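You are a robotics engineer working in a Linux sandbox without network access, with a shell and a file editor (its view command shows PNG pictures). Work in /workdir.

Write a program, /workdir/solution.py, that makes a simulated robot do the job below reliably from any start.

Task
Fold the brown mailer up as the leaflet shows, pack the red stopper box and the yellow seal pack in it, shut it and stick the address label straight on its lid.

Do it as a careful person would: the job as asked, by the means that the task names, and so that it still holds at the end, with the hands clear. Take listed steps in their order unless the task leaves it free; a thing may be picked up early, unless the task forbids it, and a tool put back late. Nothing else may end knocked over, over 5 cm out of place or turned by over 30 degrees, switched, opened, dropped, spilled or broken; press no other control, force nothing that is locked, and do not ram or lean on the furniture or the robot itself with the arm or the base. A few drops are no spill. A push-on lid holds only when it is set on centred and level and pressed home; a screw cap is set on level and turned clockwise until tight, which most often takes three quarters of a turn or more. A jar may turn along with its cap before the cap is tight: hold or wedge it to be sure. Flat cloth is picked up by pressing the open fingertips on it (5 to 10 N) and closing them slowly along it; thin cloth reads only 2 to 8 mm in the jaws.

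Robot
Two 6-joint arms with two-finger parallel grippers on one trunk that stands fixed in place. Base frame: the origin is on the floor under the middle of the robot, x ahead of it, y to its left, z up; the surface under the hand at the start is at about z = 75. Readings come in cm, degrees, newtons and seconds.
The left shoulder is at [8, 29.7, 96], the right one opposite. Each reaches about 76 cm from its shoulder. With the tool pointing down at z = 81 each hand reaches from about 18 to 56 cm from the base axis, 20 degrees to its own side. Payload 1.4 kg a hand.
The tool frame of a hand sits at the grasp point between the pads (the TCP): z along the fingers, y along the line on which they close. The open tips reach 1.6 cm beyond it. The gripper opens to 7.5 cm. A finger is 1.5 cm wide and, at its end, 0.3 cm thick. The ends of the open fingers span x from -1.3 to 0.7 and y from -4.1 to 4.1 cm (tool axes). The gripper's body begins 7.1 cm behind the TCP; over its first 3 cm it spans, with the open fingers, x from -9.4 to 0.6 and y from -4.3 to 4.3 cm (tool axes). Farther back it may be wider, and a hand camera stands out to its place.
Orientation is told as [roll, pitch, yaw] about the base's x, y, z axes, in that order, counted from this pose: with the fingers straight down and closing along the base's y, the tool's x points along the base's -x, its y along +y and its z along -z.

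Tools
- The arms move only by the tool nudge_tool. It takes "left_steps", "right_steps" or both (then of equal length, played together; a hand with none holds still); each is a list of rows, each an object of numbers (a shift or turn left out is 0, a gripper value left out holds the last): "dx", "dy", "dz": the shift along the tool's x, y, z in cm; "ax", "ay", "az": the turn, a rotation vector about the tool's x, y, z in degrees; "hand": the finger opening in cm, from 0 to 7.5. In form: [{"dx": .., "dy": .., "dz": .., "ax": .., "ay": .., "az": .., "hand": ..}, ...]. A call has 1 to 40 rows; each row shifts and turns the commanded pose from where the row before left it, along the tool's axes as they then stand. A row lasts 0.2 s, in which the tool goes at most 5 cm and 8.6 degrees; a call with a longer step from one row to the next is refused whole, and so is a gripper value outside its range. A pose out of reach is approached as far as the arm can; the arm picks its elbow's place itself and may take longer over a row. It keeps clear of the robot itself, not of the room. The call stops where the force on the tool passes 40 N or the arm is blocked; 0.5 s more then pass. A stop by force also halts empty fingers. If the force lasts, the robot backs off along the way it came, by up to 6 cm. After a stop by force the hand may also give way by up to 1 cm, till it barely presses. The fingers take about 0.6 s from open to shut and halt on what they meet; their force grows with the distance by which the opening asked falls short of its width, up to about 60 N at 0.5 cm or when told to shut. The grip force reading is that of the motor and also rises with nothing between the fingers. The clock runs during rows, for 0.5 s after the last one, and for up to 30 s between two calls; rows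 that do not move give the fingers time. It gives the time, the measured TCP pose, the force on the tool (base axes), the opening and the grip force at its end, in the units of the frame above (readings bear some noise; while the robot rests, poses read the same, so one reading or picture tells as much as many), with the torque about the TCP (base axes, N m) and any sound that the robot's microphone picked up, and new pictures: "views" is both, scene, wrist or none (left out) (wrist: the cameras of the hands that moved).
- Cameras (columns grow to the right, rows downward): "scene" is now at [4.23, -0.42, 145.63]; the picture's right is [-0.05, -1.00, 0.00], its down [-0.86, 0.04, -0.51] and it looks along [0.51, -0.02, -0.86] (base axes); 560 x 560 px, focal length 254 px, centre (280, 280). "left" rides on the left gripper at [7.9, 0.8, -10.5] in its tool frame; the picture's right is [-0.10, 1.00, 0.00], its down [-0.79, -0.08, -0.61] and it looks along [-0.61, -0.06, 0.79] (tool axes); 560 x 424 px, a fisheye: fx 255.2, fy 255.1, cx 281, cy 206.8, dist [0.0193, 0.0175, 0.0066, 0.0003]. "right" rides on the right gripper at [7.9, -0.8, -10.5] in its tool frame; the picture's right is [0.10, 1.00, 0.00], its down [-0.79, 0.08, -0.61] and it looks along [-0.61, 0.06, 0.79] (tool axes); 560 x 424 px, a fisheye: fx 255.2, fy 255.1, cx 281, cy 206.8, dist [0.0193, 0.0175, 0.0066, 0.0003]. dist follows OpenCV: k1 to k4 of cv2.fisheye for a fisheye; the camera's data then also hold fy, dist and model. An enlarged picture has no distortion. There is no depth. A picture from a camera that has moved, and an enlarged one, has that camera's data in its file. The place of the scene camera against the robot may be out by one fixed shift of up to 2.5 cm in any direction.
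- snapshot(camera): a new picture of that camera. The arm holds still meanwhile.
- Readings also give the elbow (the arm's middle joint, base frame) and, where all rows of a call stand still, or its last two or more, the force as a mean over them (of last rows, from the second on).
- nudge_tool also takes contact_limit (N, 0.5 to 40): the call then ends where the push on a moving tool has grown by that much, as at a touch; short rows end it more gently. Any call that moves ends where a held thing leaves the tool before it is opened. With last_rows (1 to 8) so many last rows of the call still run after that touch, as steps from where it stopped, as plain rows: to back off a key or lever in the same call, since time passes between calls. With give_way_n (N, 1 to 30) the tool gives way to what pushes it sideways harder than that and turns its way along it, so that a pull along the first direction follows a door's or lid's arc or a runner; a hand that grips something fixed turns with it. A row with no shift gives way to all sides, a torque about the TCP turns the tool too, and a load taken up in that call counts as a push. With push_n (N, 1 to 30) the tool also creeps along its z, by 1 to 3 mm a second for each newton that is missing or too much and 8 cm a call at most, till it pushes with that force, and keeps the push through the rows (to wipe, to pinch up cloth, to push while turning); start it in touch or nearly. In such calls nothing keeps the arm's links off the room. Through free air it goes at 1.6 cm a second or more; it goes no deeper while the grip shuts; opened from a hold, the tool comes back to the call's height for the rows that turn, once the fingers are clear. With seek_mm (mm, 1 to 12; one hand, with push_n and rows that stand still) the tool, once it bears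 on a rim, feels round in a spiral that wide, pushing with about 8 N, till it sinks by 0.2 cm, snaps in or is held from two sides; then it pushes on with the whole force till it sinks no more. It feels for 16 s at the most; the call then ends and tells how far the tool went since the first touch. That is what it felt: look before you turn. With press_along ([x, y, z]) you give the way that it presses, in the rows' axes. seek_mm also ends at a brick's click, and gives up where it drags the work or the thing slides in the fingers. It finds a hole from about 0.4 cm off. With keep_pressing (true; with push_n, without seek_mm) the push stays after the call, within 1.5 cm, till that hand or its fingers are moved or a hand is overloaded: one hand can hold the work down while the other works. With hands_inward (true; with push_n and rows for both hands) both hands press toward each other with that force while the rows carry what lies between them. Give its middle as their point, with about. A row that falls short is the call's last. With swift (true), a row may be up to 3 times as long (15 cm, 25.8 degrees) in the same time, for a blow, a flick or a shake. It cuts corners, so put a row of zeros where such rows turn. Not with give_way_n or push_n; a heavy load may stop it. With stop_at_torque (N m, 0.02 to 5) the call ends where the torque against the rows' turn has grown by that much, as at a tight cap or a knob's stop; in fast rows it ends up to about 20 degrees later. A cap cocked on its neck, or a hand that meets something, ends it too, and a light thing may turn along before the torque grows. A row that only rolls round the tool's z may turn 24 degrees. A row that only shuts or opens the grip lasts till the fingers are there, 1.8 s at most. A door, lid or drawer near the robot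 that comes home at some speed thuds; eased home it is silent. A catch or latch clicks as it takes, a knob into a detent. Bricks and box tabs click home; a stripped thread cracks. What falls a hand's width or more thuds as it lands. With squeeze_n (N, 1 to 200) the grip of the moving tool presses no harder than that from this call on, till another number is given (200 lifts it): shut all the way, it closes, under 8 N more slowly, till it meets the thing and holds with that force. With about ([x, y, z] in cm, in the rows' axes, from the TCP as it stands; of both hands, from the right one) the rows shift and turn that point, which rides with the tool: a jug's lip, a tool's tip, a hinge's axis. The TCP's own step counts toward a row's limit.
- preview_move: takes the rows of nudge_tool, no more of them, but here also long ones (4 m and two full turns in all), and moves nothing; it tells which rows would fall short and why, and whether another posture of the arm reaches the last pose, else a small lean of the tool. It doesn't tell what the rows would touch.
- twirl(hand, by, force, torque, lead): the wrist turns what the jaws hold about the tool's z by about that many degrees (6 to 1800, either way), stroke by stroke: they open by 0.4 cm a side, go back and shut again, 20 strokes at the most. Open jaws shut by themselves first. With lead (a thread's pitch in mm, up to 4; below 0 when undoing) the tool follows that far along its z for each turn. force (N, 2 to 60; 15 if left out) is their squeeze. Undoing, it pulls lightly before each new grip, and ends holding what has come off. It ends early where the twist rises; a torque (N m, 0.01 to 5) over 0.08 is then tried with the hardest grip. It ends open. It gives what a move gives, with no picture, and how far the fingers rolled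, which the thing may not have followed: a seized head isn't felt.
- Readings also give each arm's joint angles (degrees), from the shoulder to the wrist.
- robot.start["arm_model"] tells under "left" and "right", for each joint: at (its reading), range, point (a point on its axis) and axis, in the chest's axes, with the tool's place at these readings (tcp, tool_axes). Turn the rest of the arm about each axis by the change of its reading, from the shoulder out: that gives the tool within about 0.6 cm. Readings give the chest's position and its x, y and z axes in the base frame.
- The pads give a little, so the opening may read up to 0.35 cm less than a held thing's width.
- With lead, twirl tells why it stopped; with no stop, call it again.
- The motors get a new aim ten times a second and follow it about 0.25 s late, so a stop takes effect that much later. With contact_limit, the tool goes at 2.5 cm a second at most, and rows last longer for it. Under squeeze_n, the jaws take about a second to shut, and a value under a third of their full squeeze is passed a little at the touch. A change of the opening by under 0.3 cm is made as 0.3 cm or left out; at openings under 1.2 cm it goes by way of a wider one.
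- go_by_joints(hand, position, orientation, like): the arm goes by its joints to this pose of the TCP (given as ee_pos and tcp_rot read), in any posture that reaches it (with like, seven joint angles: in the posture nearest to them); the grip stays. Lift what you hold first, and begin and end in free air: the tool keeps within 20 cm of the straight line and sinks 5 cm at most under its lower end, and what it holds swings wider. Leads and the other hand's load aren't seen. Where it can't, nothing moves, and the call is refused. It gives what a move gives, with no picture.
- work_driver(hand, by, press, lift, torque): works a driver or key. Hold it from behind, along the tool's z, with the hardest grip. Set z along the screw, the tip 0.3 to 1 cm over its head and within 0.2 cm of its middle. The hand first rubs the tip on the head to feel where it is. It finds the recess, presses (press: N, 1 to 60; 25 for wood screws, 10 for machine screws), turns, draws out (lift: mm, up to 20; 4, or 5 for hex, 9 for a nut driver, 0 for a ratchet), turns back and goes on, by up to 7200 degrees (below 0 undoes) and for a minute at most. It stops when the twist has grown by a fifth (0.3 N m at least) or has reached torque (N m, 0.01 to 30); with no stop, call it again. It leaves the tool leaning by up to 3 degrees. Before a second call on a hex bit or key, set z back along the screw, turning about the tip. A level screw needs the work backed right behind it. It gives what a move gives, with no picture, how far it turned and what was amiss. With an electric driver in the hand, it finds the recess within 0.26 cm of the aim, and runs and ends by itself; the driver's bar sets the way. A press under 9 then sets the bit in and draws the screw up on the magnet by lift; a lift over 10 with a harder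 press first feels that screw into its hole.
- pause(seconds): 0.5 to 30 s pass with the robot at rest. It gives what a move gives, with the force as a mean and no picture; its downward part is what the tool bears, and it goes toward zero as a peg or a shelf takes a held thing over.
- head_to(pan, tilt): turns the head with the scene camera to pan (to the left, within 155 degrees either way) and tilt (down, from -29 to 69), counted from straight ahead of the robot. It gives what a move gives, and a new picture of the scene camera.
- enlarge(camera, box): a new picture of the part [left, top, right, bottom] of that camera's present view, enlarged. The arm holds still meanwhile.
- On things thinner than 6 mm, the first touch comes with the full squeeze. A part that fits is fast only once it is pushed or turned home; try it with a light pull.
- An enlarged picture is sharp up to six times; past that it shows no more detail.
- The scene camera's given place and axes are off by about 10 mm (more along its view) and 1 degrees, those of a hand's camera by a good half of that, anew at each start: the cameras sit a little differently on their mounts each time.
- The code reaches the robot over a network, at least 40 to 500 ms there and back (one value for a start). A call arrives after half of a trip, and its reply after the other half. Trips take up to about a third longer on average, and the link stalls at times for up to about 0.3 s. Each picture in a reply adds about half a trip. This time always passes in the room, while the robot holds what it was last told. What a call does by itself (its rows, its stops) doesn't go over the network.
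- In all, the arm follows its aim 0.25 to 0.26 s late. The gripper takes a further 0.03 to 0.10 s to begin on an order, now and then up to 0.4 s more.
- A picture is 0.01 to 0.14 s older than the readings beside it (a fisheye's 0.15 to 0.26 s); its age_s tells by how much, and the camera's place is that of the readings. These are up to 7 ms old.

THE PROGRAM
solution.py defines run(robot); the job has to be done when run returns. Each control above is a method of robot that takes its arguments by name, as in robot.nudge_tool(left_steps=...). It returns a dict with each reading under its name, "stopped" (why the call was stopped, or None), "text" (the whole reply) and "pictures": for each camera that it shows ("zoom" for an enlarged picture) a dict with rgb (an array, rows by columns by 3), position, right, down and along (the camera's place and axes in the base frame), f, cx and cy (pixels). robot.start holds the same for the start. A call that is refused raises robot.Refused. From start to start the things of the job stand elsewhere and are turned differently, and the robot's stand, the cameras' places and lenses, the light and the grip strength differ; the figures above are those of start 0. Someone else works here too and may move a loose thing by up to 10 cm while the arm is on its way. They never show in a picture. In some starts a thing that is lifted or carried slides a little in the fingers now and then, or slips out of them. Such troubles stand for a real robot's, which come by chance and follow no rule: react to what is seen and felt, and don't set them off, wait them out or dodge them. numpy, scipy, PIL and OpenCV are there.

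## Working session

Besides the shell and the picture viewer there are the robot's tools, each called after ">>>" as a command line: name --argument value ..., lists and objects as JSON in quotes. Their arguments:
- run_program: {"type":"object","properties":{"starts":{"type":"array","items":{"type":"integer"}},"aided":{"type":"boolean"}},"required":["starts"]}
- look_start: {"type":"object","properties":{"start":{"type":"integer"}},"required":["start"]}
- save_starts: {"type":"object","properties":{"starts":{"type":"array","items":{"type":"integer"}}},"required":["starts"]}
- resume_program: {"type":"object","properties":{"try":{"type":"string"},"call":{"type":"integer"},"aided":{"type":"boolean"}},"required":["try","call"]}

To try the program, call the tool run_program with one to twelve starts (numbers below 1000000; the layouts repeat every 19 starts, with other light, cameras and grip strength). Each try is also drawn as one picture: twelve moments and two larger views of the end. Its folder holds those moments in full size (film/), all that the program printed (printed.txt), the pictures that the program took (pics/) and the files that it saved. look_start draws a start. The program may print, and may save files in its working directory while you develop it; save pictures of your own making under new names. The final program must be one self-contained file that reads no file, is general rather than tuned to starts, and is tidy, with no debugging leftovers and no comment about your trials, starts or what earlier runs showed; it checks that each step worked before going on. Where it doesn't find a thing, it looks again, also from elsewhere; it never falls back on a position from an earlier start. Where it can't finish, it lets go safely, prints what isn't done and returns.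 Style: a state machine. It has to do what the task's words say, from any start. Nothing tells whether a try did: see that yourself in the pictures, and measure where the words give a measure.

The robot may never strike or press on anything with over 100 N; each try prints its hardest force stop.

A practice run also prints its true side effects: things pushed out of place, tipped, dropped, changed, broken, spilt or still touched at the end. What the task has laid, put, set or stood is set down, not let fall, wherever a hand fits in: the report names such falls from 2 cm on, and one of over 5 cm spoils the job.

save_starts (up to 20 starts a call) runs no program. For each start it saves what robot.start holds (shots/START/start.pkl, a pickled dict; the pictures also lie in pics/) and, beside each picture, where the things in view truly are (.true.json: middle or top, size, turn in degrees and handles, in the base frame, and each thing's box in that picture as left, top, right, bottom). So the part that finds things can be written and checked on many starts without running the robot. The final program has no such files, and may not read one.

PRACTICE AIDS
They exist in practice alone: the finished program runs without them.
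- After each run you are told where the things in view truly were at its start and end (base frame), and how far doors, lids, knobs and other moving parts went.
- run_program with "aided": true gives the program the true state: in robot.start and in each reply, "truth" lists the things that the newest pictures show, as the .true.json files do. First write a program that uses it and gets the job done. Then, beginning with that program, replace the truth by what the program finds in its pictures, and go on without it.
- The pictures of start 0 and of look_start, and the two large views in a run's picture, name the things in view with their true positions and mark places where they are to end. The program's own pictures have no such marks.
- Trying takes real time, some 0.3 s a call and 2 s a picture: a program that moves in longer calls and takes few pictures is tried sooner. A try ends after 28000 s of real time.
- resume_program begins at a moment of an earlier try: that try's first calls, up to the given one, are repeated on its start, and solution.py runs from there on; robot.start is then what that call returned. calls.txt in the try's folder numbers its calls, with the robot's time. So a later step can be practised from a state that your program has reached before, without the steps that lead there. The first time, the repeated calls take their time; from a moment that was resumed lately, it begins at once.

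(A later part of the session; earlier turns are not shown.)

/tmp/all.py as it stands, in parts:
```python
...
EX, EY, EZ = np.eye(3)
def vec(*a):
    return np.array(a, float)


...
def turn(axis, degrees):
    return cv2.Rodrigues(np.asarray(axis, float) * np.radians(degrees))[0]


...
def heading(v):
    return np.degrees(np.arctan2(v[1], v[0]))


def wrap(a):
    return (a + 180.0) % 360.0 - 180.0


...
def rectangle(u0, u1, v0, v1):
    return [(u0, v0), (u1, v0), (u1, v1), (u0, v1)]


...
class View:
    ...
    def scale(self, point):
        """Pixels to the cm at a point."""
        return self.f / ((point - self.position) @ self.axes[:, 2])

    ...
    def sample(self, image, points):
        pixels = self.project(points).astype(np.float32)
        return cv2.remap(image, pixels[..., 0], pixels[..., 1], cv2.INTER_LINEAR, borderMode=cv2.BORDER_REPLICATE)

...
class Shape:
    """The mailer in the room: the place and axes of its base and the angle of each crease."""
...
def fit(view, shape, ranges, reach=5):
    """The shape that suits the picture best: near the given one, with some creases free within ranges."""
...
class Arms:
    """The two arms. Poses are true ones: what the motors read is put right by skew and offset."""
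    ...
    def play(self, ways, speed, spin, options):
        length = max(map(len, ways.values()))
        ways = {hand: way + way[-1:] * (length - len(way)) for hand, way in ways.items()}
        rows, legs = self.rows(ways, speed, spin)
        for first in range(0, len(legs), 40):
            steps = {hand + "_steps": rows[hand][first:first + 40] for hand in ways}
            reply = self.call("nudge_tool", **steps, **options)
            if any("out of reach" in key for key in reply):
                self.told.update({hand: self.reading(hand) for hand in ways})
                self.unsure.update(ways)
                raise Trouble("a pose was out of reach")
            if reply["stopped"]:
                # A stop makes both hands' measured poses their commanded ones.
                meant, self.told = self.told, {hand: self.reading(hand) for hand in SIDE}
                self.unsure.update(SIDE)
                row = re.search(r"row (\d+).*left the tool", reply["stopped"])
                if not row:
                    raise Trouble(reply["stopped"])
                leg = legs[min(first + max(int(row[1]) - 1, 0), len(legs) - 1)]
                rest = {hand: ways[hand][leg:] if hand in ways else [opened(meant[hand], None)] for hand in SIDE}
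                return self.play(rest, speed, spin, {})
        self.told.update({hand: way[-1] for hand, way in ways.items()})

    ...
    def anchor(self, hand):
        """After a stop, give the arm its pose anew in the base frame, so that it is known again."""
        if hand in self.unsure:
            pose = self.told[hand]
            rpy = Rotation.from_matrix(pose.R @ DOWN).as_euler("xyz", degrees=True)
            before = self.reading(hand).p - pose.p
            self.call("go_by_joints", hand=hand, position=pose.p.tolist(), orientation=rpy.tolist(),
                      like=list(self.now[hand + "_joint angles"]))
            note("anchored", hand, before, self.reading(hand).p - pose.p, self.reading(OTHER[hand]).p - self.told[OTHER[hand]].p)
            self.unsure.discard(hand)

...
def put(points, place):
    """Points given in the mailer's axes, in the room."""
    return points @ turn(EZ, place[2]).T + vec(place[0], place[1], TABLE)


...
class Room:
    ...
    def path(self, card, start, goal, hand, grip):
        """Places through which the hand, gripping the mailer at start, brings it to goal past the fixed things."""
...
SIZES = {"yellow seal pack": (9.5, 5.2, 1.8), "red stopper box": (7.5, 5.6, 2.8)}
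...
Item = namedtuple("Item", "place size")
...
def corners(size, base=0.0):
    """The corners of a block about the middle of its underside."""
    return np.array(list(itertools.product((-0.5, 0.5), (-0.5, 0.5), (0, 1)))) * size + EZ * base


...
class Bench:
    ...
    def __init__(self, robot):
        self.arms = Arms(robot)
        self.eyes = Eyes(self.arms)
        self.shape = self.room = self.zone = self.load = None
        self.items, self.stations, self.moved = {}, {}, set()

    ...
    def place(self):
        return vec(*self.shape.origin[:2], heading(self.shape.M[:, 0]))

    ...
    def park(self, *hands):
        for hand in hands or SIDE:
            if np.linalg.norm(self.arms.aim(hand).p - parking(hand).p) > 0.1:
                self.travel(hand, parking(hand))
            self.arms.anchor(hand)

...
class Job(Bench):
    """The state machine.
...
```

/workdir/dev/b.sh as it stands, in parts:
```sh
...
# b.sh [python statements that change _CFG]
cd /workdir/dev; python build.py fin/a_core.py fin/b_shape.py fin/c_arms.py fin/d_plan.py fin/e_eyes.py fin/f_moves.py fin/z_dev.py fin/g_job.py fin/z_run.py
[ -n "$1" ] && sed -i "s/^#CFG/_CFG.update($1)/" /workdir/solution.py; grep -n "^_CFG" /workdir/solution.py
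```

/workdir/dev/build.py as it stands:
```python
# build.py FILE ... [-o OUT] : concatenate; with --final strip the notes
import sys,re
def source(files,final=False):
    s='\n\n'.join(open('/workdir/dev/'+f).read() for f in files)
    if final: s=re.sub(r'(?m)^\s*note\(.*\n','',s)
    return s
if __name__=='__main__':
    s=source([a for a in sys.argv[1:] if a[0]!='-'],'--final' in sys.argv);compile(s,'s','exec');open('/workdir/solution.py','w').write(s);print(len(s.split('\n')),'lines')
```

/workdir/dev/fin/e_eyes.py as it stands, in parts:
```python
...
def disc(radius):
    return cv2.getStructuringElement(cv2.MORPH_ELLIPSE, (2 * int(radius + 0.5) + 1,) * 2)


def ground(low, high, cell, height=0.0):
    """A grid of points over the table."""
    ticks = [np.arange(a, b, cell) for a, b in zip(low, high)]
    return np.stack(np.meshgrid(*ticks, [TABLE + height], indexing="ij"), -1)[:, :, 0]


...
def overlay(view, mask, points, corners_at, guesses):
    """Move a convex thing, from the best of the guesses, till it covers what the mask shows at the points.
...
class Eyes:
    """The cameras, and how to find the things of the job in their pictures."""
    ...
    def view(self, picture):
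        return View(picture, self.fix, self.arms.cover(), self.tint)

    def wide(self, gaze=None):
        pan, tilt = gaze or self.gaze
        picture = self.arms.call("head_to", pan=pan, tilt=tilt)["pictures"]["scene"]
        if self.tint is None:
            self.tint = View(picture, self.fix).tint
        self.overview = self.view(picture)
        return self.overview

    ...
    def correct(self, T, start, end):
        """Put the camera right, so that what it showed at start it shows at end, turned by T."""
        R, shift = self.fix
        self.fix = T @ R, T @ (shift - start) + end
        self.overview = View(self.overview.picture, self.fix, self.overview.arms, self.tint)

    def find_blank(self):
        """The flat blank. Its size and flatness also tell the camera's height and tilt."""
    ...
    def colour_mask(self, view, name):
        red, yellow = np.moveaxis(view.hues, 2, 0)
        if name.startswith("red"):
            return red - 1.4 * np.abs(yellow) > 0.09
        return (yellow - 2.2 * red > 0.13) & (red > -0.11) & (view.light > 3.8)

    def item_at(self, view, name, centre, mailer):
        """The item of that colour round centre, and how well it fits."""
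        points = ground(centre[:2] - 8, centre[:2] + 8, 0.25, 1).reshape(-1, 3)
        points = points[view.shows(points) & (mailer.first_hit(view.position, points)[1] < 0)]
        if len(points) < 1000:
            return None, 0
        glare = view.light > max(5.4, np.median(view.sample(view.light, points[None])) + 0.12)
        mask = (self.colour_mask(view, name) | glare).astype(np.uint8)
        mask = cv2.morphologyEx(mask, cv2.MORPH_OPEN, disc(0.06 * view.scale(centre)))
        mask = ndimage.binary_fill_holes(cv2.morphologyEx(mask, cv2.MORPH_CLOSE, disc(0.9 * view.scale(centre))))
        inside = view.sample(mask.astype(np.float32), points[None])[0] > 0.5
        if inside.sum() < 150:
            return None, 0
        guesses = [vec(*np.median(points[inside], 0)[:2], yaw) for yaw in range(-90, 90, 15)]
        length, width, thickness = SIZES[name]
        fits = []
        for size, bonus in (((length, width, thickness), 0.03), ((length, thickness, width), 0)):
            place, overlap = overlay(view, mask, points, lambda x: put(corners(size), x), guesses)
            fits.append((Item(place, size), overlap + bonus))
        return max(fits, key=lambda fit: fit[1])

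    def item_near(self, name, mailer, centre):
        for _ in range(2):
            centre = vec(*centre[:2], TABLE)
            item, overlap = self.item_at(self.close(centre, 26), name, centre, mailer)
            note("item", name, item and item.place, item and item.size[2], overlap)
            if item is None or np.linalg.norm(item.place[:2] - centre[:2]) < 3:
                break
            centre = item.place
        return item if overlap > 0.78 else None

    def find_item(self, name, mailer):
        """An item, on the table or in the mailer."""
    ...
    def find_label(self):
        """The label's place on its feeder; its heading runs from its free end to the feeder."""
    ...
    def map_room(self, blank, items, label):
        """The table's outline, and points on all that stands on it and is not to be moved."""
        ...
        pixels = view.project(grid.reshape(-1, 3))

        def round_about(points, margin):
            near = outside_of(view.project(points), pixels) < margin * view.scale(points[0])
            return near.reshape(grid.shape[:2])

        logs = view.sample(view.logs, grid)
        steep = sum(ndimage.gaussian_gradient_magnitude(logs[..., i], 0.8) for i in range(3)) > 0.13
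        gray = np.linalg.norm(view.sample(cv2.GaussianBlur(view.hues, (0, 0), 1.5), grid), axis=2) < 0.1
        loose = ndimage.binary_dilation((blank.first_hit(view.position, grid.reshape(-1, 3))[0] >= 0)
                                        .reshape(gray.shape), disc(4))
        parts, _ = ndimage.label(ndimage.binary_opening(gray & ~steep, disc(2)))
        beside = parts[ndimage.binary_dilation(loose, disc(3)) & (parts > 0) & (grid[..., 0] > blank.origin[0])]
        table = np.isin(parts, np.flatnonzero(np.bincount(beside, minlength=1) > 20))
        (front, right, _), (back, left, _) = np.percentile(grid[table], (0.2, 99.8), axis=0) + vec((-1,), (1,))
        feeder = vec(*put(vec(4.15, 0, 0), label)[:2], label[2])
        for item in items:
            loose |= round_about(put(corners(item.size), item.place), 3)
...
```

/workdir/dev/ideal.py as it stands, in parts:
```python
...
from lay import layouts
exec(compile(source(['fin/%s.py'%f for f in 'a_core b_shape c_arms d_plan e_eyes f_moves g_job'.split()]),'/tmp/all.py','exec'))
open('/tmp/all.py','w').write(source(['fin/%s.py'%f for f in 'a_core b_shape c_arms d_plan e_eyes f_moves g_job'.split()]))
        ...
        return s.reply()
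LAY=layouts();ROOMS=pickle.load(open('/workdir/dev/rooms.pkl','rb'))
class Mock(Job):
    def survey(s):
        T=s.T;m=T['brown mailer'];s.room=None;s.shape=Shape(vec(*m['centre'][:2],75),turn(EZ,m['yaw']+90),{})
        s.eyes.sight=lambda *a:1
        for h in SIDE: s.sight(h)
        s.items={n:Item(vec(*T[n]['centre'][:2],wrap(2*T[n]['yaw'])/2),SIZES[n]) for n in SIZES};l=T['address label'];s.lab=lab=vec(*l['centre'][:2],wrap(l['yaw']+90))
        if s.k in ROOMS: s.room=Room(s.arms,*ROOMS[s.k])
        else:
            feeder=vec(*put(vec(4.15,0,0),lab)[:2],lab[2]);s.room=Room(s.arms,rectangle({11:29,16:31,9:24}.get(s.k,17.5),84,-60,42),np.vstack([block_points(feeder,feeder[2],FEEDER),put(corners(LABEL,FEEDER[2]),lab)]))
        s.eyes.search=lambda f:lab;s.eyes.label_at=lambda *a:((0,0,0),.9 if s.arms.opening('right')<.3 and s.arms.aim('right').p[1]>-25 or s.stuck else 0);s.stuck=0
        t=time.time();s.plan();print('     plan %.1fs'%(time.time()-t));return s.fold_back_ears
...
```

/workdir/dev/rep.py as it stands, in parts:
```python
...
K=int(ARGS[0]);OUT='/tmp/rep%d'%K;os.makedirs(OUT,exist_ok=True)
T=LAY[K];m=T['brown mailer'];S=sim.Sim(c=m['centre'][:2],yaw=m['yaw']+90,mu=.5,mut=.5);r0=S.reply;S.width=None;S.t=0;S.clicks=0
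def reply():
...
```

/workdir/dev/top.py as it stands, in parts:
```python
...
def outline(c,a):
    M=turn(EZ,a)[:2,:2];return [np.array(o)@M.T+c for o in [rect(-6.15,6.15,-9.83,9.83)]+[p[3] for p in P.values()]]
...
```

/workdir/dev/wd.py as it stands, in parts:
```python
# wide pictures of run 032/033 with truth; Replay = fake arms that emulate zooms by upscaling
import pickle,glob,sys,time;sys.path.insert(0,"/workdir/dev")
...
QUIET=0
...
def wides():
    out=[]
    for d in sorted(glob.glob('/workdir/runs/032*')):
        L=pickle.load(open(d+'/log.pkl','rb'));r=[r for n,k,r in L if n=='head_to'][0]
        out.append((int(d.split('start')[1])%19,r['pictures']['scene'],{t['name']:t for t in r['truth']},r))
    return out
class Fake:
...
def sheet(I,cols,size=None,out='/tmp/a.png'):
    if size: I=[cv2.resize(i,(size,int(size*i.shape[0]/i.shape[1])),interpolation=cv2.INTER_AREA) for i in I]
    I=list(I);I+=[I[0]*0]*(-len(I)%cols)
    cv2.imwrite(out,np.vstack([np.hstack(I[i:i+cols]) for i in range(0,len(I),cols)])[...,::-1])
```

```bash
cd /workdir/dev; cat > rm.py <<'EOF'
# room maps from real logs: python rm.py RUNGLOB...
exec(open('/workdir/dev/wd.py').read())
import os
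I=[];QUIET=1;ROOMS=pickle.load(open('/workdir/dev/rooms.pkl','rb'))
def wides2(globs):
    out=[]
    for g in globs:
      for d in sorted(glob.glob('/workdir/runs/'+g)):
        if not os.path.exists(d+'/log.pkl'): continue
        L=pickle.load(open(d+'/log.pkl','rb'));hs=[r for n,k,r in L if n=='head_to']
        r=hs[min(2,len(hs)-1)]
        out.append((int(d.split('start')[1])%19,r['pictures']['scene'],{t['name']:t for t in r['truth']},r))
    return out
for k,pic,T,r in wides2([a for a in sys.argv[1:] if a[0]!='-']):
    t0=time.time();E=Eyes(Arms(Fake(r,pic)));E.wide();B=E.find_blank();m=T['brown mailer']
    if B is None: print(k,'NO BLANK');continue
    e0=np.r_[B.origin[:2]-m['centre'][:2],wrap(heading(B.M[:,0])-m['yaw']-90)]
    E.correct(turn(EZ,-e0[2]),B.origin,vec(*m['centre'][:2],75));B=Shape(vec(*m['centre'][:2],75),turn(EZ,m['yaw']+90),{})
    items={n:E.find_item(n,B) for n in SIZES};lab=E.find_label();out=[]
    for n,it in items.items(): out.append(None if it is None else (np.round(np.r_[it.place[:2]-T[n]['centre'][:2],wrap(2*(it.place[2]-T[n]['yaw']))/2],1).tolist(),it.size[2]))
    l=T['address label'];out.append(None if lab is None else np.round(np.r_[lab[:2]-l['centre'][:2],wrap(lab[2]-l['yaw']-90)],1).tolist())
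    room=E.map_room(B,[i for i in items.values() if i],lab);ROOMS[k]=(room.outline,room.fixed)
    print(k,np.round(e0,1),*out,np.round(room.outline[[0,2]].ravel()),'%.1fs'%(time.time()-t0))
    V=E.overview;X,Y=np.meshgrid(np.arange(100,10,-.33),np.arange(62,-75,-.33),indexing='ij');im=V.sample(pic['rgb'],np.stack([X,Y,X*0+75],-1));px=lambda p:(int((62-p[1])/.33),int((100-p[0])/.33))
    cv2.rectangle(im,px(room.outline[0]),px(room.outline[2]),(0,255,0))
    for p in room.fixed: cv2.circle(im,px(p),1,(0,0,255) if p[2]<80 else (255,0,255),-1)
    cv2.putText(im,str(k),(3,20),0,.7,(255,255,0),2);I.append(im)
sheet(I,4,400)
if '-s' in sys.argv: pickle.dump(ROOMS,open('/workdir/dev/rooms.pkl','wb'))
EOF
rm -f /tmp/a.png; python rm.py '038*' '039*' -s
```

```text
16 [ 0.1 -0.2  0.9] ([-0.1, -0.2, 0.3], 1.8) ([-0.0, -0.3, -1.5], 2.8) [-0.0, 0.5, 0.1] [ 30. -70.  88.  44.] 1.5s
1 [0.5 1.3 0.2] ([0.5, 0.1, 0.2], 1.8) ([0.2, -0.2, -0.5], 2.8) [-0.3, 0.5, -0.1] [ 26. -71.  88.  54.] 1.3s
11 [ 1.8 -0.4  0.4] ([0.8, -0.2, 0.1], 1.8) ([0.8, -0.2, 2.6], 2.8) [-0.6, 1.2, -1.7] [ 25. -71.  88.  48.] 1.0s
12 [-1.   0.9 -0.4] ([0.5, 0.2, -0.8], 1.8) ([-0.1, -0.2, 1.0], 2.8) [0.3, 0.1, 0.3] [ 20. -28.  88.  34.] 1.0s
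14 [ 0.8 -2.8  0.6] ([-0.0, -0.2, 0.6], 1.8) ([-0.2, -0.5, -0.2], 2.8) [0.3, 0.4, -0.1] [ 20. -71.  88.  43.] 1.0s
15 [-0.4  0.3 -0.2] ([0.5, 0.5, -2.0], 1.8) ([0.4, 0.3, -1.2], 2.8) [-0.2, 0.6, -0.7] [ 16. -71.  84.  54.] 1.2s
17 [ 0.7  0.6 -0.1] None None [-0.2, 0.4, 0.1] [ 30. -71.  88.  39.] 1.3s
2 [1.3 0.3 0.5] ([0.2, -0.3, -0.7], 1.8) ([0.3, -0.2, -3.9], 2.8) [-0.1, 0.7, -0.6] [ 16. -71.  84.  44.] 0.9s
3 [-1.4 -1.8 -0.7] ([0.3, -0.1, -0.5], 1.8) ([-0.0, -0.2, -6.3], 2.8) [-0.1, 0.4, 0.5] [ 20. -71.  88.  44.] 0.9s
6 [-1.1 -1.  -1.6] ([-0.4, -0.0, 1.8], 1.8) ([0.3, -0.3, -1.3], 2.8) [-0.1, 0.7, 0.7] [ 16. -71.  84.  49.] 0.8s
7 [ 0.1  0.5 -0.1] ([0.2, -0.1, -0.1], 1.8) ([0.2, -0.0, 0.1], 2.8) [-0.1, 0.4, -0.4] [ 16. -71.  84.  39.] 0.9s
8 [ 0.7  0.8 -1.6] ([0.7, 0.2, 1.7], 1.8) ([0.4, 0.1, 3.8], 2.8) [-0.3, 0.6, -0.8] [ 26. -70.  88.  44.] 0.9s
9 [ 1.6  0.2 -0.8] ([0.3, -0.5, 0.0], 1.8) ([0.5, -0.3, -1.7], 2.8) [-0.4, 0.7, -0.2] [ 26. -71.  88.  38.] 0.9s
```

View /tmp/a.png

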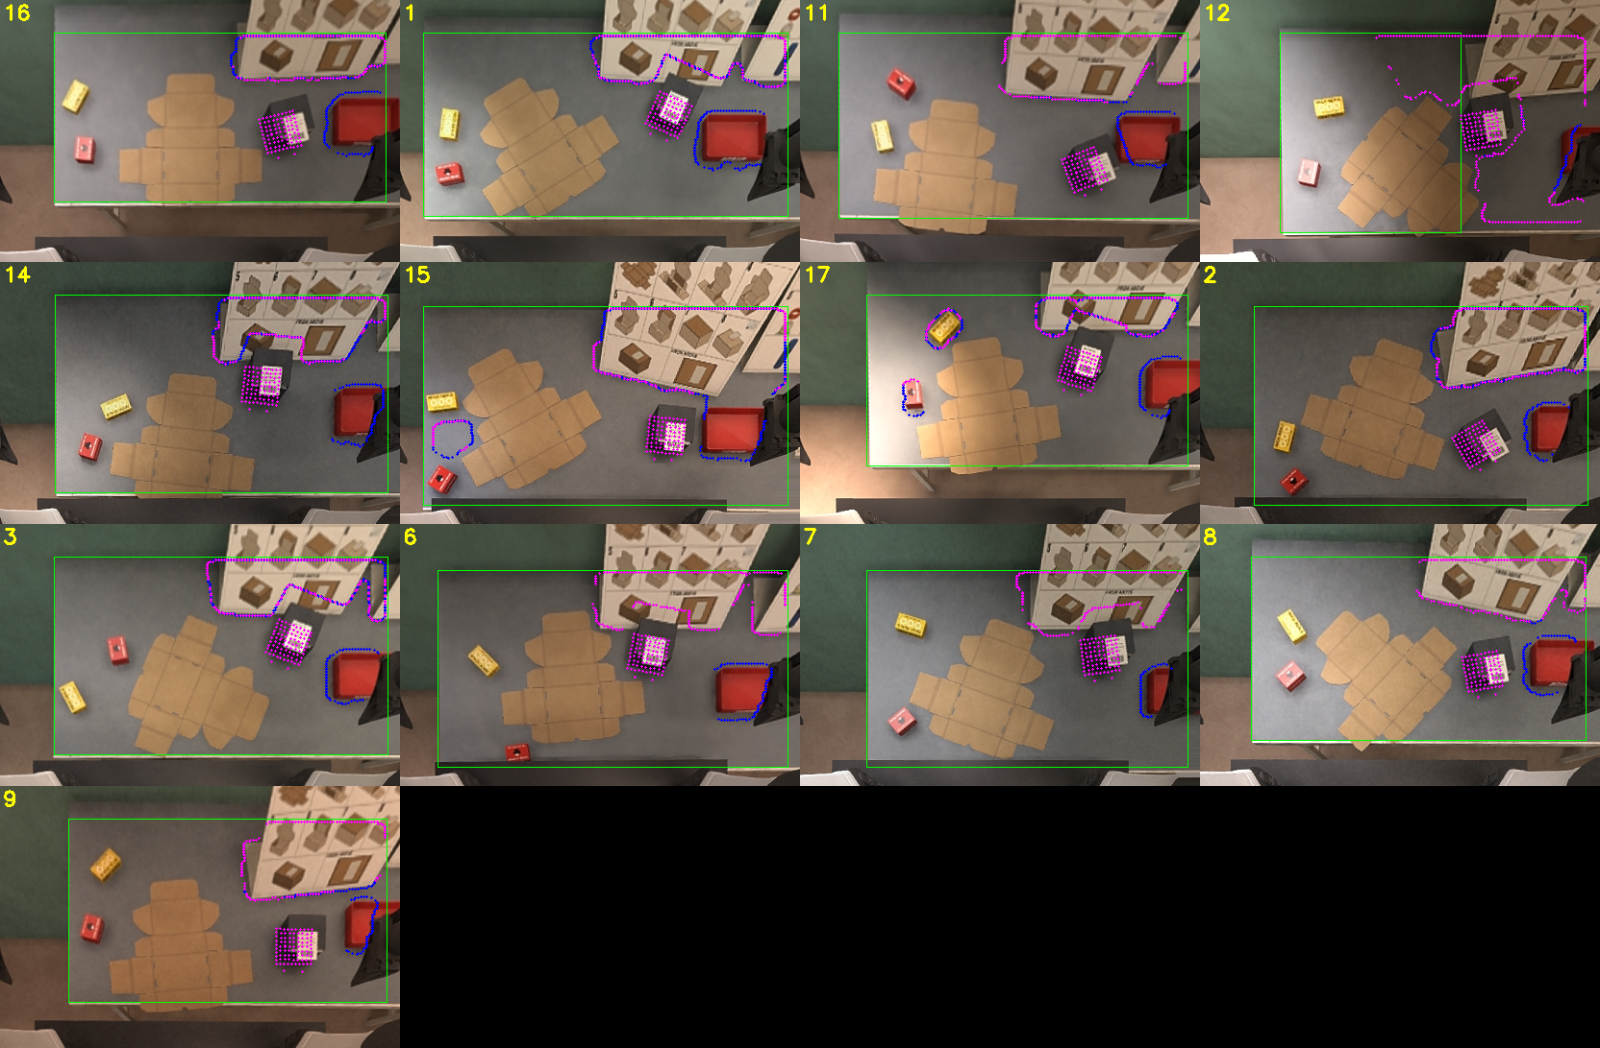

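```bash
cd /workdir/dev; grep -v '^[0-9]*    \.' ../runs/039_start17/log.txt | cut -c1-160 | grep -v sight | grep -v '  T '| grep -v route | head -24; cat > /tmp/v6.py <<'EOF'
exec(open('/workdir/dev/wd.py').read())
L=pickle.load(open('/workdir/runs/039_start17/log.pkl','rb'))
I=[]
for i,(n,k,r) in enumerate(L[:34]):
    if n in('enlarge','head_to') and i>18:
        p=list(r['pictures'].values())[0];im=p['rgb'].copy();cv2.putText(im,str(i),(3,30),0,1,(0,0,255),2);I.append(im)
sheet(I,4,380)
EOF
rm -f /tmp/a.png; python /tmp/v6.py
```

```text
0 == survey 1 t 0.00
4 blank 0.85 0.74 [42.6,-2.2,75.1] [-0.1,-0.7,8.7]
19   look 0.79 [41.7,-2.2,8.7]
19 calibrated left [-0.4,-0.4,-0.4,-0.4,1.4,-1.6] [-0.2,-0.1,0.2] [0.5,0.7,0.0] [-0.4,-0.3,0.4,0.2,0.0,-0.2,-0.0,0.3,-0.3,-0.1,-0.1,-0.1,-0.1,0.2,-0.3]
19 calibrated right [-1.5,-0.4,-0.4,-0.4,-1.0,1.0] [0.2,0.1,-0.2] [0.5,0.7,0.0] [-0.0,0.3,-0.2,0.1,-0.1,0.3,0.1,-0.2,-0.1,-0.2,-0.1,-0.1,-0.1,-0.2,0.2]
21 label 1.03 [58.9,-32.9,-17.0] 0.97
23 item yellow seal pack [38.4,30.6,-4.2] 1.80 0.61
24 item yellow seal pack [40.3,32.1,-7.7] 1.80 0.56
25 item yellow seal pack [75.6,12.1,-44.0] 1.80 0.96
27 item red stopper box [53.4,25.2,-98.1] 2.80 0.53
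29 item red stopper box [52.8,26.1,-98.2] 2.80 0.53
31 item red stopper box [53.9,24.1,-97.5] 2.80 0.54
33 item red stopper box [53.8,25.2,-97.7] 2.80 0.53
34 TROUBLE did not find the red stopper box
36 == survey 2 t 58.70
38 blank 0.85 0.74 [41.2,-2.8,74.9] [-0.0,-0.1,8.7]
53   look 0.79 [41.1,-2.8,8.7]
53 calibrated left [-0.8,-0.4,-0.4,-0.4,1.4,-1.8] [-0.2,-0.1,0.2] [-0.2,0.0,-0.0] [-0.2,-0.2,0.2,0.2,-0.1,-0.1,-0.0,0.3,-0.1,-0.1,-0.1,-0.1,-0.1,0.2,-0.3]
53 calibrated right [-1.7,-0.4,-0.4,-0.4,-1.1,0.8] [0.2,0.1,-0.2] [-0.2,0.0,-0.0] [-0.0,0.3,-0.2,0.1,-0.1,0.4,0.1,-0.1,-0.1,-0.3,-0.1,-0.1,-0.1,-0.2,0.1]
55 label 1.04 [58.9,-32.9,-17.0] 0.97
56 item yellow seal pack [75.6,12.1,-44.1] 1.80 0.98
58 item red stopper box [53.5,25.3,-98.0] 2.80 0.53
60 item red stopper box [52.6,26.1,-97.6] 2.80 0.52
62 item red stopper box [54.0,24.4,-98.2] 2.80 0.53
```

View /tmp/a.png

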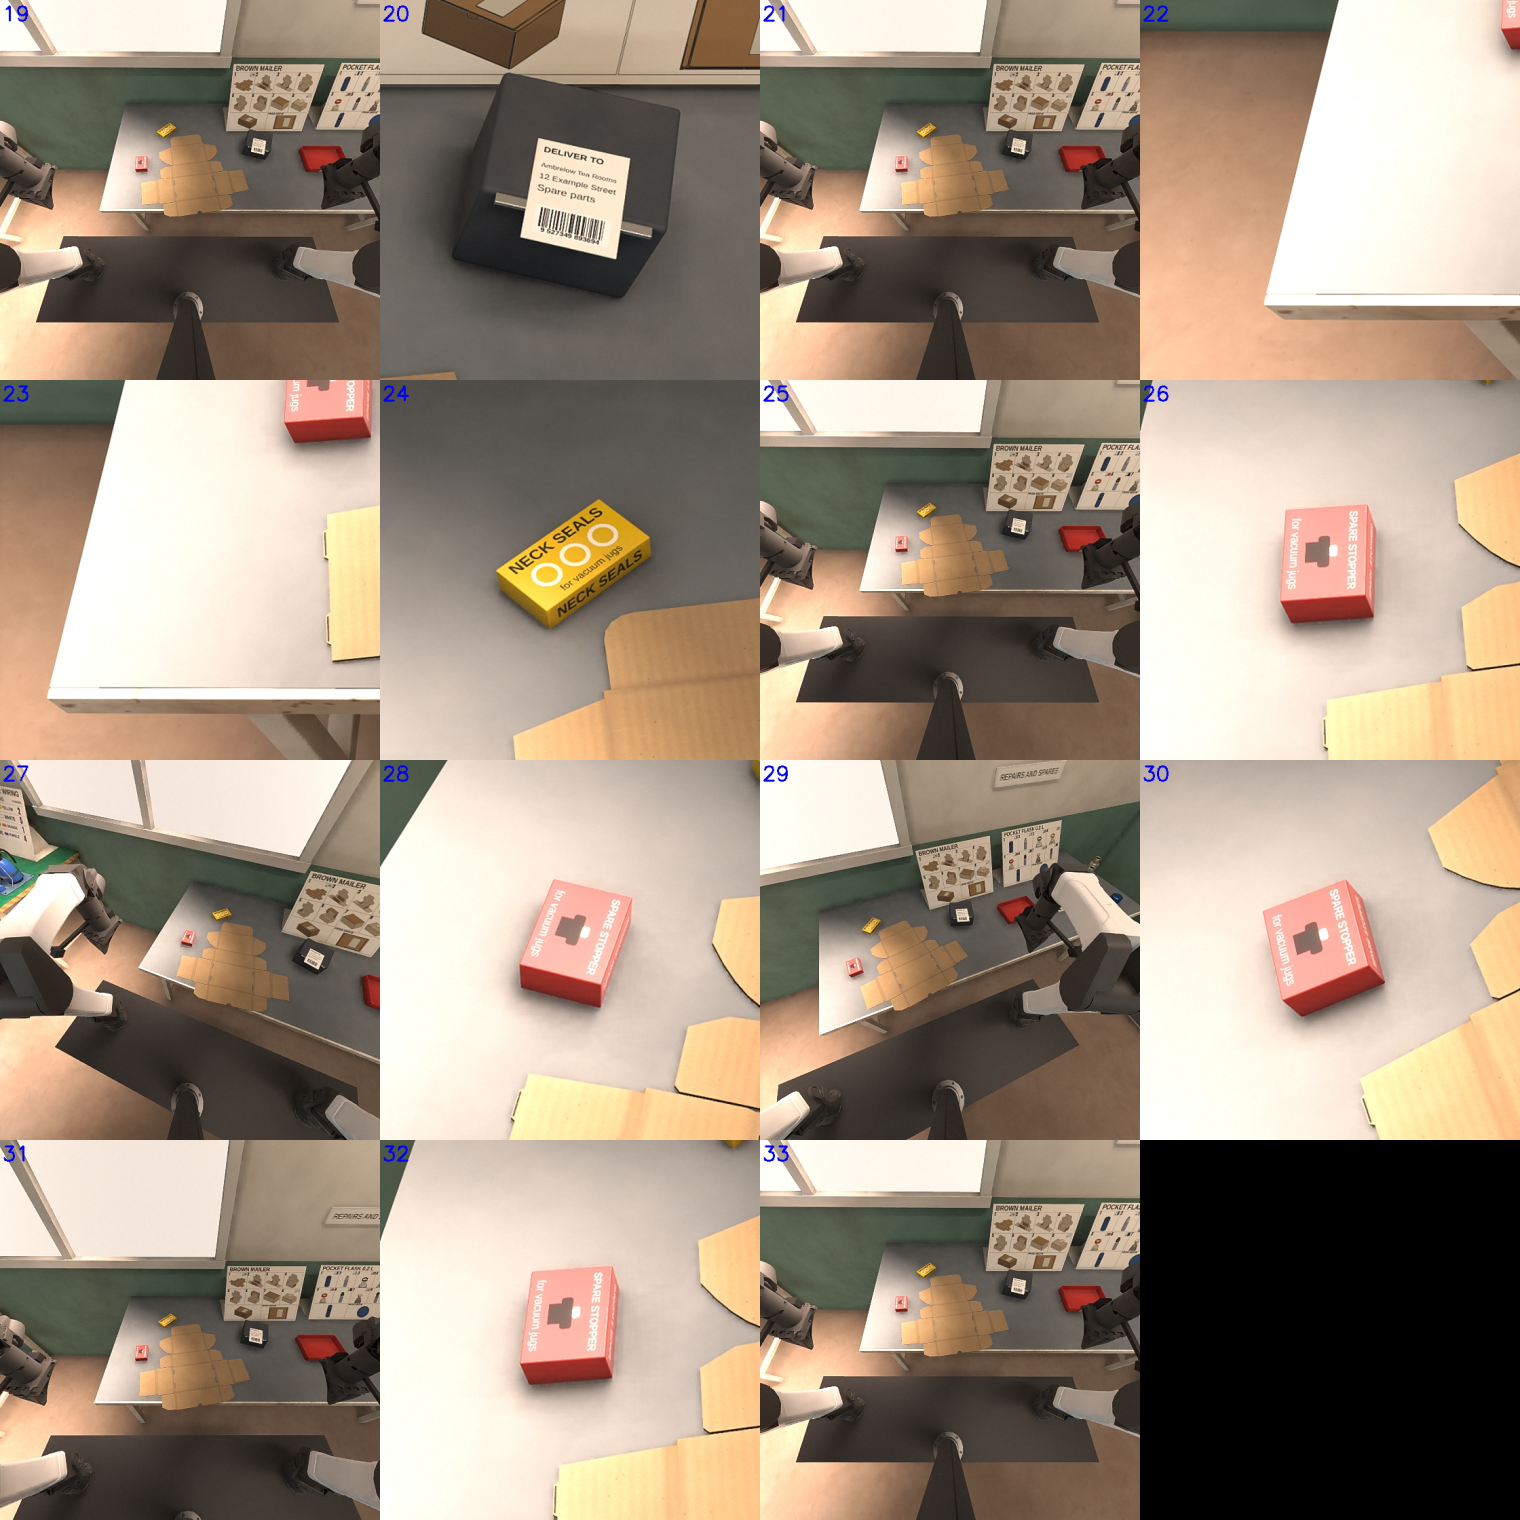

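```bash
cd /workdir/dev; cat > /tmp/v7.py <<'EOF'
exec(open('/workdir/dev/wd.py').read())
QUIET=1;I=[]
for d in ('039_start12','039_start17','039_start8','039_start14','039_start15','039_start6'):
    L=pickle.load(open('/workdir/runs/%s/log.pkl'%d,'rb'));r=[r for n,k,r in L if n=='head_to'][1];pic=r['pictures']['scene']
    E=Eyes(Arms(Fake(r,pic)));V=E.wide();grid=ground((17.5,-70),(88,65),.5)
    logs=V.sample(V.logs,grid);steep=sum(ndimage.gaussian_gradient_magnitude(logs[...,i],.8) for i in range(3))
    g=np.linalg.norm(V.sample(cv2.GaussianBlur(V.hues,(0,0),1.5),grid),axis=2)
    a=np.zeros(g.shape+(3,),np.uint8);a[g<.2]=(90,90,0);a[g<.15]=(0,120,0);a[g<.1]=(0,200,0);a[g<.05]=(120,255,120);a[steep>.13]=(255,0,0)
    I+=[cv2.resize(V.sample(pic['rgb'],grid)[::-1,::-1],None,fx=2,fy=2),cv2.resize(a[::-1,::-1],None,fx=2,fy=2,interpolation=0)]
sheet(I,2)
EOF
rm -f /tmp/a.png; python /tmp/v7.py
```

```text
(no output)
```

View /tmp/a.png

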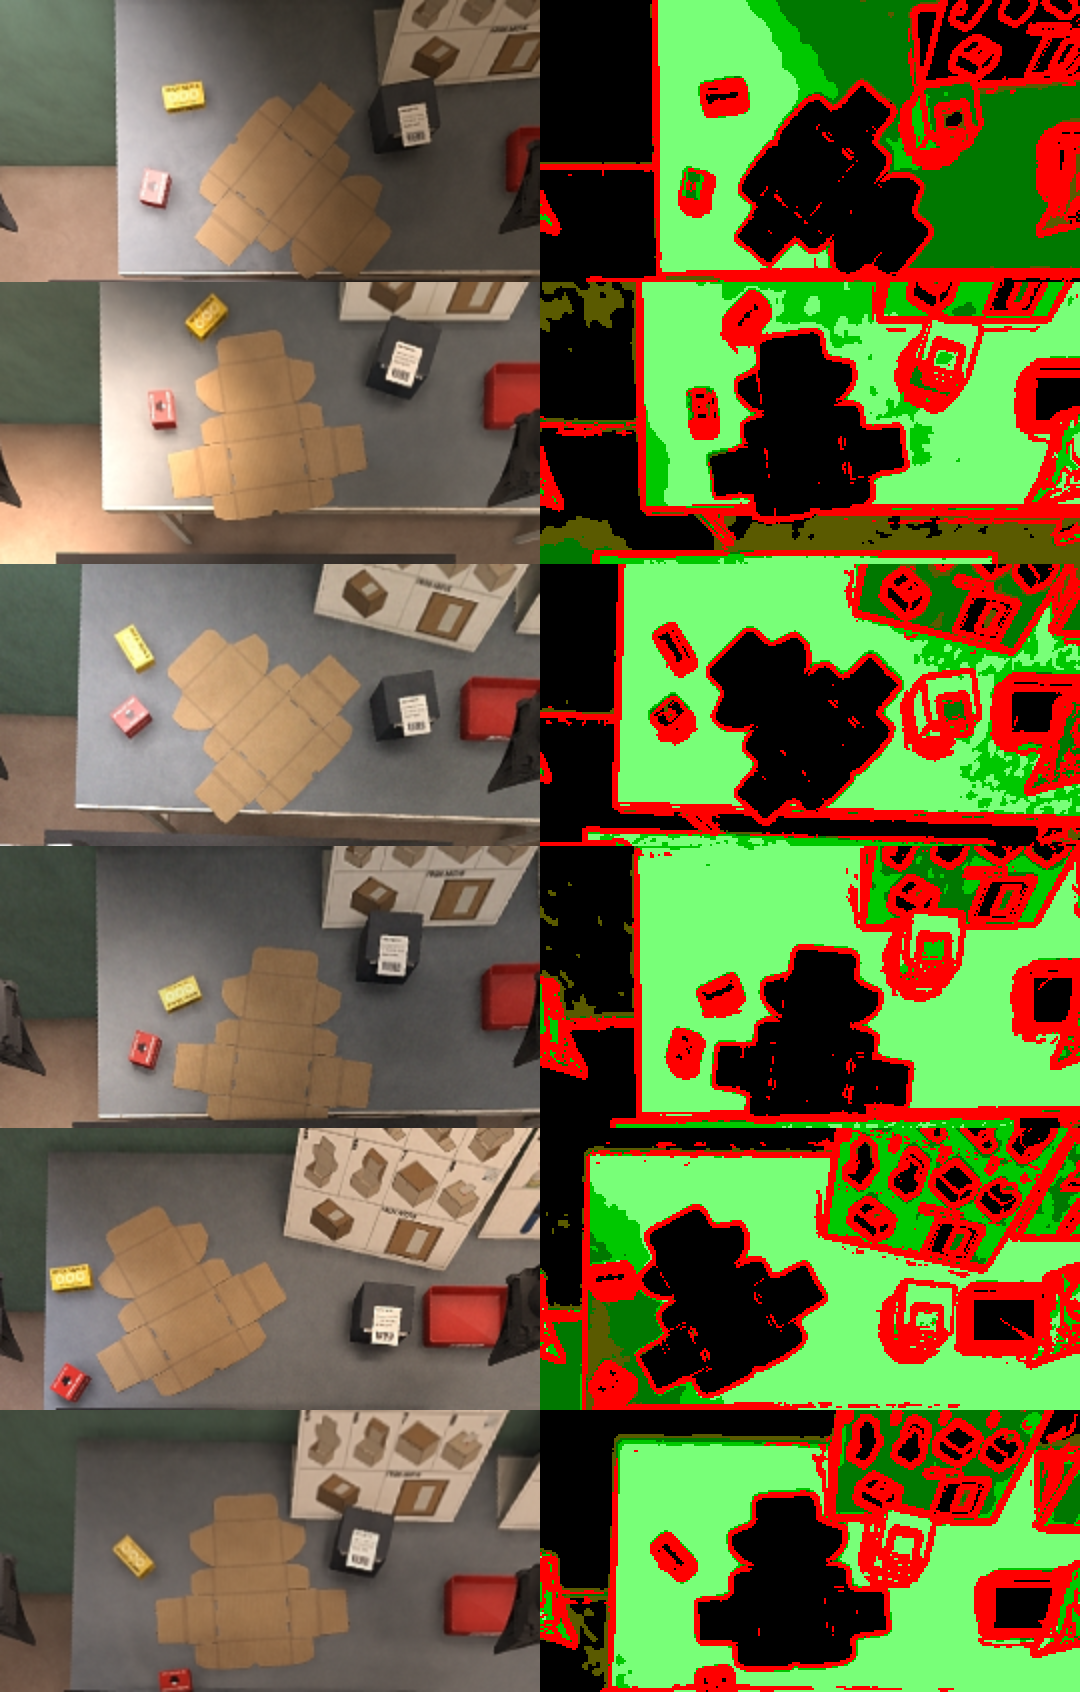

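```bash
cd /workdir/dev; python - <<'EOF'
import re
p='fin/e_eyes.py';s=open(p).read()
s=s.replace("grid), axis=2) < 0.1\n","grid), axis=2) < 0.25\n")
old=s[s.index("        glare = view.light > max(5.4"):s.index("    def item_near")]
new='''        colour = self.colour_mask(view, name)
        glare = view.light > max(5.4, np.median(view.sample(view.light, points[None])) + 0.12)
        length, width, thickness = SIZES[name]
        fits = [(None, 0)]
        for mask in (colour, colour | glare)[:1 + (glare.mean() > 0.002)]:
            mask = cv2.morphologyEx(mask.astype(np.uint8), cv2.MORPH_OPEN, disc(0.06 * view.scale(centre)))
            mask = ndimage.binary_fill_holes(cv2.morphologyEx(mask, cv2.MORPH_CLOSE, disc(0.9 * view.scale(centre))))
            inside = view.sample(mask.astype(np.float32), points[None])[0] > 0.5
            for size, bonus in (((length, width, thickness), 0.03), ((length, thickness, width), 0)):
                if inside.sum() > 150:
                    guesses = [vec(*np.median(points[inside], 0)[:2], yaw) for yaw in range(-90, 90, 15)]
                    place, overlap = overlay(view, mask, points, lambda x: put(corners(size), x), guesses)
                    fits.append((Item(place, size), overlap + bonus))
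        return max(fits, key=lambda fit: fit[1])

'''
s=s.replace(old,new);open(p,'w').write(s)
EOF
cat > rp.py <<'EOF'
# replay a logged run's survey offline: python rp.py RUN...
import sys,pickle,time,traceback;sys.path.insert(0,'/workdir/dev')
from build import source
_src=source(['fin/%s.py'%f for f in 'a_core b_shape c_arms d_plan e_eyes f_moves g_job'.split()]);open('/tmp/all.py','w').write(_src);exec(compile(_src,'/tmp/all.py','exec'))
def fmt(a): return ' '.join('%.2f'%x if isinstance(x,(float,np.floating)) else str(np.round(x,1).tolist()).replace(' ','') if isinstance(x,np.ndarray) else str(x) for x in a)
SHOW=('stations','TROUBLE','item','label','calibrated')
def note(*a):
    if a[0] in SHOW: print('    ',fmt(a)[:150])
class Replay:
    class Refused(Exception): pass
    def __init__(s,L,i=0): s.L=L;s.i=i;s.start=dict(L[max(i-1,0)][2])
    def __getattr__(s,name):
        def call(**k):
            if name in('nudge_tool','go_by_joints'):
                j=s.i
                while j<len(s.L) and s.L[j][0] in('nudge_tool','go_by_joints'): j+=1
                s.i=j;return {**s.L[j-1][2],'stopped':None}
            for j in range(s.i,len(s.L)):
                n,a,r=s.L[j]
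                if n==name and (n!='enlarge' or abs(np.array(a['box'])-k['box']).max()<14) and (n=='enlarge' or a==k):
                    if j<s.i+3: s.i=j+1
                    return r
            if name=='enlarge':
                p=dict([r for n,a,r in s.L[:s.i] if n=='head_to'][-1]['pictures']['scene']);l,t,r,b=k['box'];q=560/(r-l);print('     (upscaled)')
                p.update(rgb=cv2.resize(p['rgb'][t:b,l:r],(560,560),interpolation=cv2.INTER_CUBIC),f=p['f']*q,cx=(p['cx']-l)*q,cy=(p['cy']-t)*q);return dict(pictures=dict(zoom=p))
            return [r for n,a,r in s.L[:s.i] if n==name][-1]
        return call
def survey(run):
    L=pickle.load(open('/workdir/runs/%s/log.pkl'%run,'rb'));J=Job(Replay(L));J.park()
    try: J.survey()
    except Trouble as t: print('     TROUBLE',t)
    return J,L
if __name__=='__main__':
    ROOMS=pickle.load(open('/workdir/dev/rooms.pkl','rb'))
    for run in sys.argv[1:]:
        print(run);t=time.time();J,L=survey(run);print('     %.0fs'%(time.time()-t))
        if J.room: ROOMS[int(run.split('start')[1])%19]=(J.room.outline,J.room.fixed)
    pickle.dump(ROOMS,open('/workdir/dev/rooms.pkl','wb'))
EOF
python rp.py 039_start{8,15,17,12} 2>&1 | cut -c1-130
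```

```text
039_start8
     calibrated left [2.3,-0.2,-0.2,-0.2,3.7,-0.2] [0.2,0.0,0.0] [1.1,0.4,0.0] [-0.2,0.1,-0.0,-0.4,0.3,-0.2,0.5,-0.3,0.3,0.4,-0.0,
     calibrated right [-1.4,-0.6,-0.6,-0.6,-1.7,0.2] [-0.2,-0.0,-0.0] [1.1,0.4,0.0] [0.1,0.1,0.1,-0.4,0.0,-0.4,0.2,-0.2,0.3,-0.2,-
     label 0.95 [44.3,-36.0,8.4] 0.97
     item yellow seal pack [64.4,29.2,31.7] 1.80 1.01
     item red stopper box [47.3,29.8,-49.0] 2.80 1.01
     TROUBLE found no room to work on the mailer
     12s
039_start15
     calibrated left [0.4,-0.1,-0.1,-0.1,0.5,-2.8] [-0.0,0.2,-0.0] [0.2,0.0,0.0] [-0.3,0.3,-0.0,-0.4,0.0,-0.2,0.6,-0.4,0.2,0.1,-0.
     calibrated right [-2.6,0.9,0.9,0.9,0.9,-3.0] [0.0,-0.2,0.0] [0.2,0.0,0.0] [0.1,0.0,0.4,-0.7,-0.2,-0.6,0.4,0.1,0.2,-0.4,0.1,0.
     label 0.96 [35.9,-28.6,-6.0] 0.93
     item yellow seal pack [51.1,46.8,-82.7] 1.80 1.01
     item red stopper box [24.8,46.4,-31.9] 2.80 0.96
     stations [40.0,8.0,10.0] [36.0,3.0,5.0] [43.0,7.0,5.0] [36.0,3.0,5.0] [43.0,14.0,10.0]
     13s
039_start17
     calibrated left [-0.4,-0.4,-0.4,-0.4,1.4,-1.6] [0.0,-0.0,-0.0] [0.4,0.6,0.0] [-0.4,-0.3,0.4,0.2,0.0,-0.2,-0.0,0.3,-0.3,-0.1,-
     calibrated right [-1.5,-0.4,-0.4,-0.4,-1.0,1.0] [-0.0,0.0,0.0] [0.4,0.6,0.0] [-0.0,0.3,-0.2,0.1,-0.1,0.3,0.1,-0.2,-0.1,-0.2,-
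     label 1.03 [59.0,-32.9,-17.0] 0.97
     item yellow seal pack [38.8,30.6,-6.6] 1.80 0.61
     item yellow seal pack [40.5,32.1,-7.1] 1.80 0.55
     item yellow seal pack [75.8,12.1,-43.3] 1.80 0.94
     item red stopper box [53.2,22.8,5.3] 2.80 1.02
     stations [43.0,2.0,0.0] [36.0,0.0,0.0] [43.0,7.0,0.0] [39.0,0.0,0.0] [43.0,7.0,0.0]
     5s
039_start12
     calibrated left [1.6,0.9,0.9,0.9,0.3,3.1] [-0.0,0.1,0.0] [-2.0,1.3,0.0] [-0.3,0.0,0.2,0.2,0.4,-0.2,-0.1,-0.4,0.1,0.3,0.1,0.1,
     calibrated right [-1.0,-0.9,-0.9,-0.9,0.0,0.9] [0.0,-0.1,0.0] [-2.0,1.3,0.0] [-0.1,-0.2,-0.1,-0.5,-0.1,0.2,0.7,0.3,0.0,-0.2,-
     label 1.05 [50.6,-35.4,9.4] 0.98
     item yellow seal pack [61.8,16.7,-81.1] 1.80 1.01
     item red stopper box [39.7,23.6,-12.5] 2.80 1.01
     stations [43.0,2.0,0.0] [37.0,0.0,0.0] [43.0,6.0,0.0] [40.0,0.0,0.0] [42.0,6.0,0.0]
     4s
```

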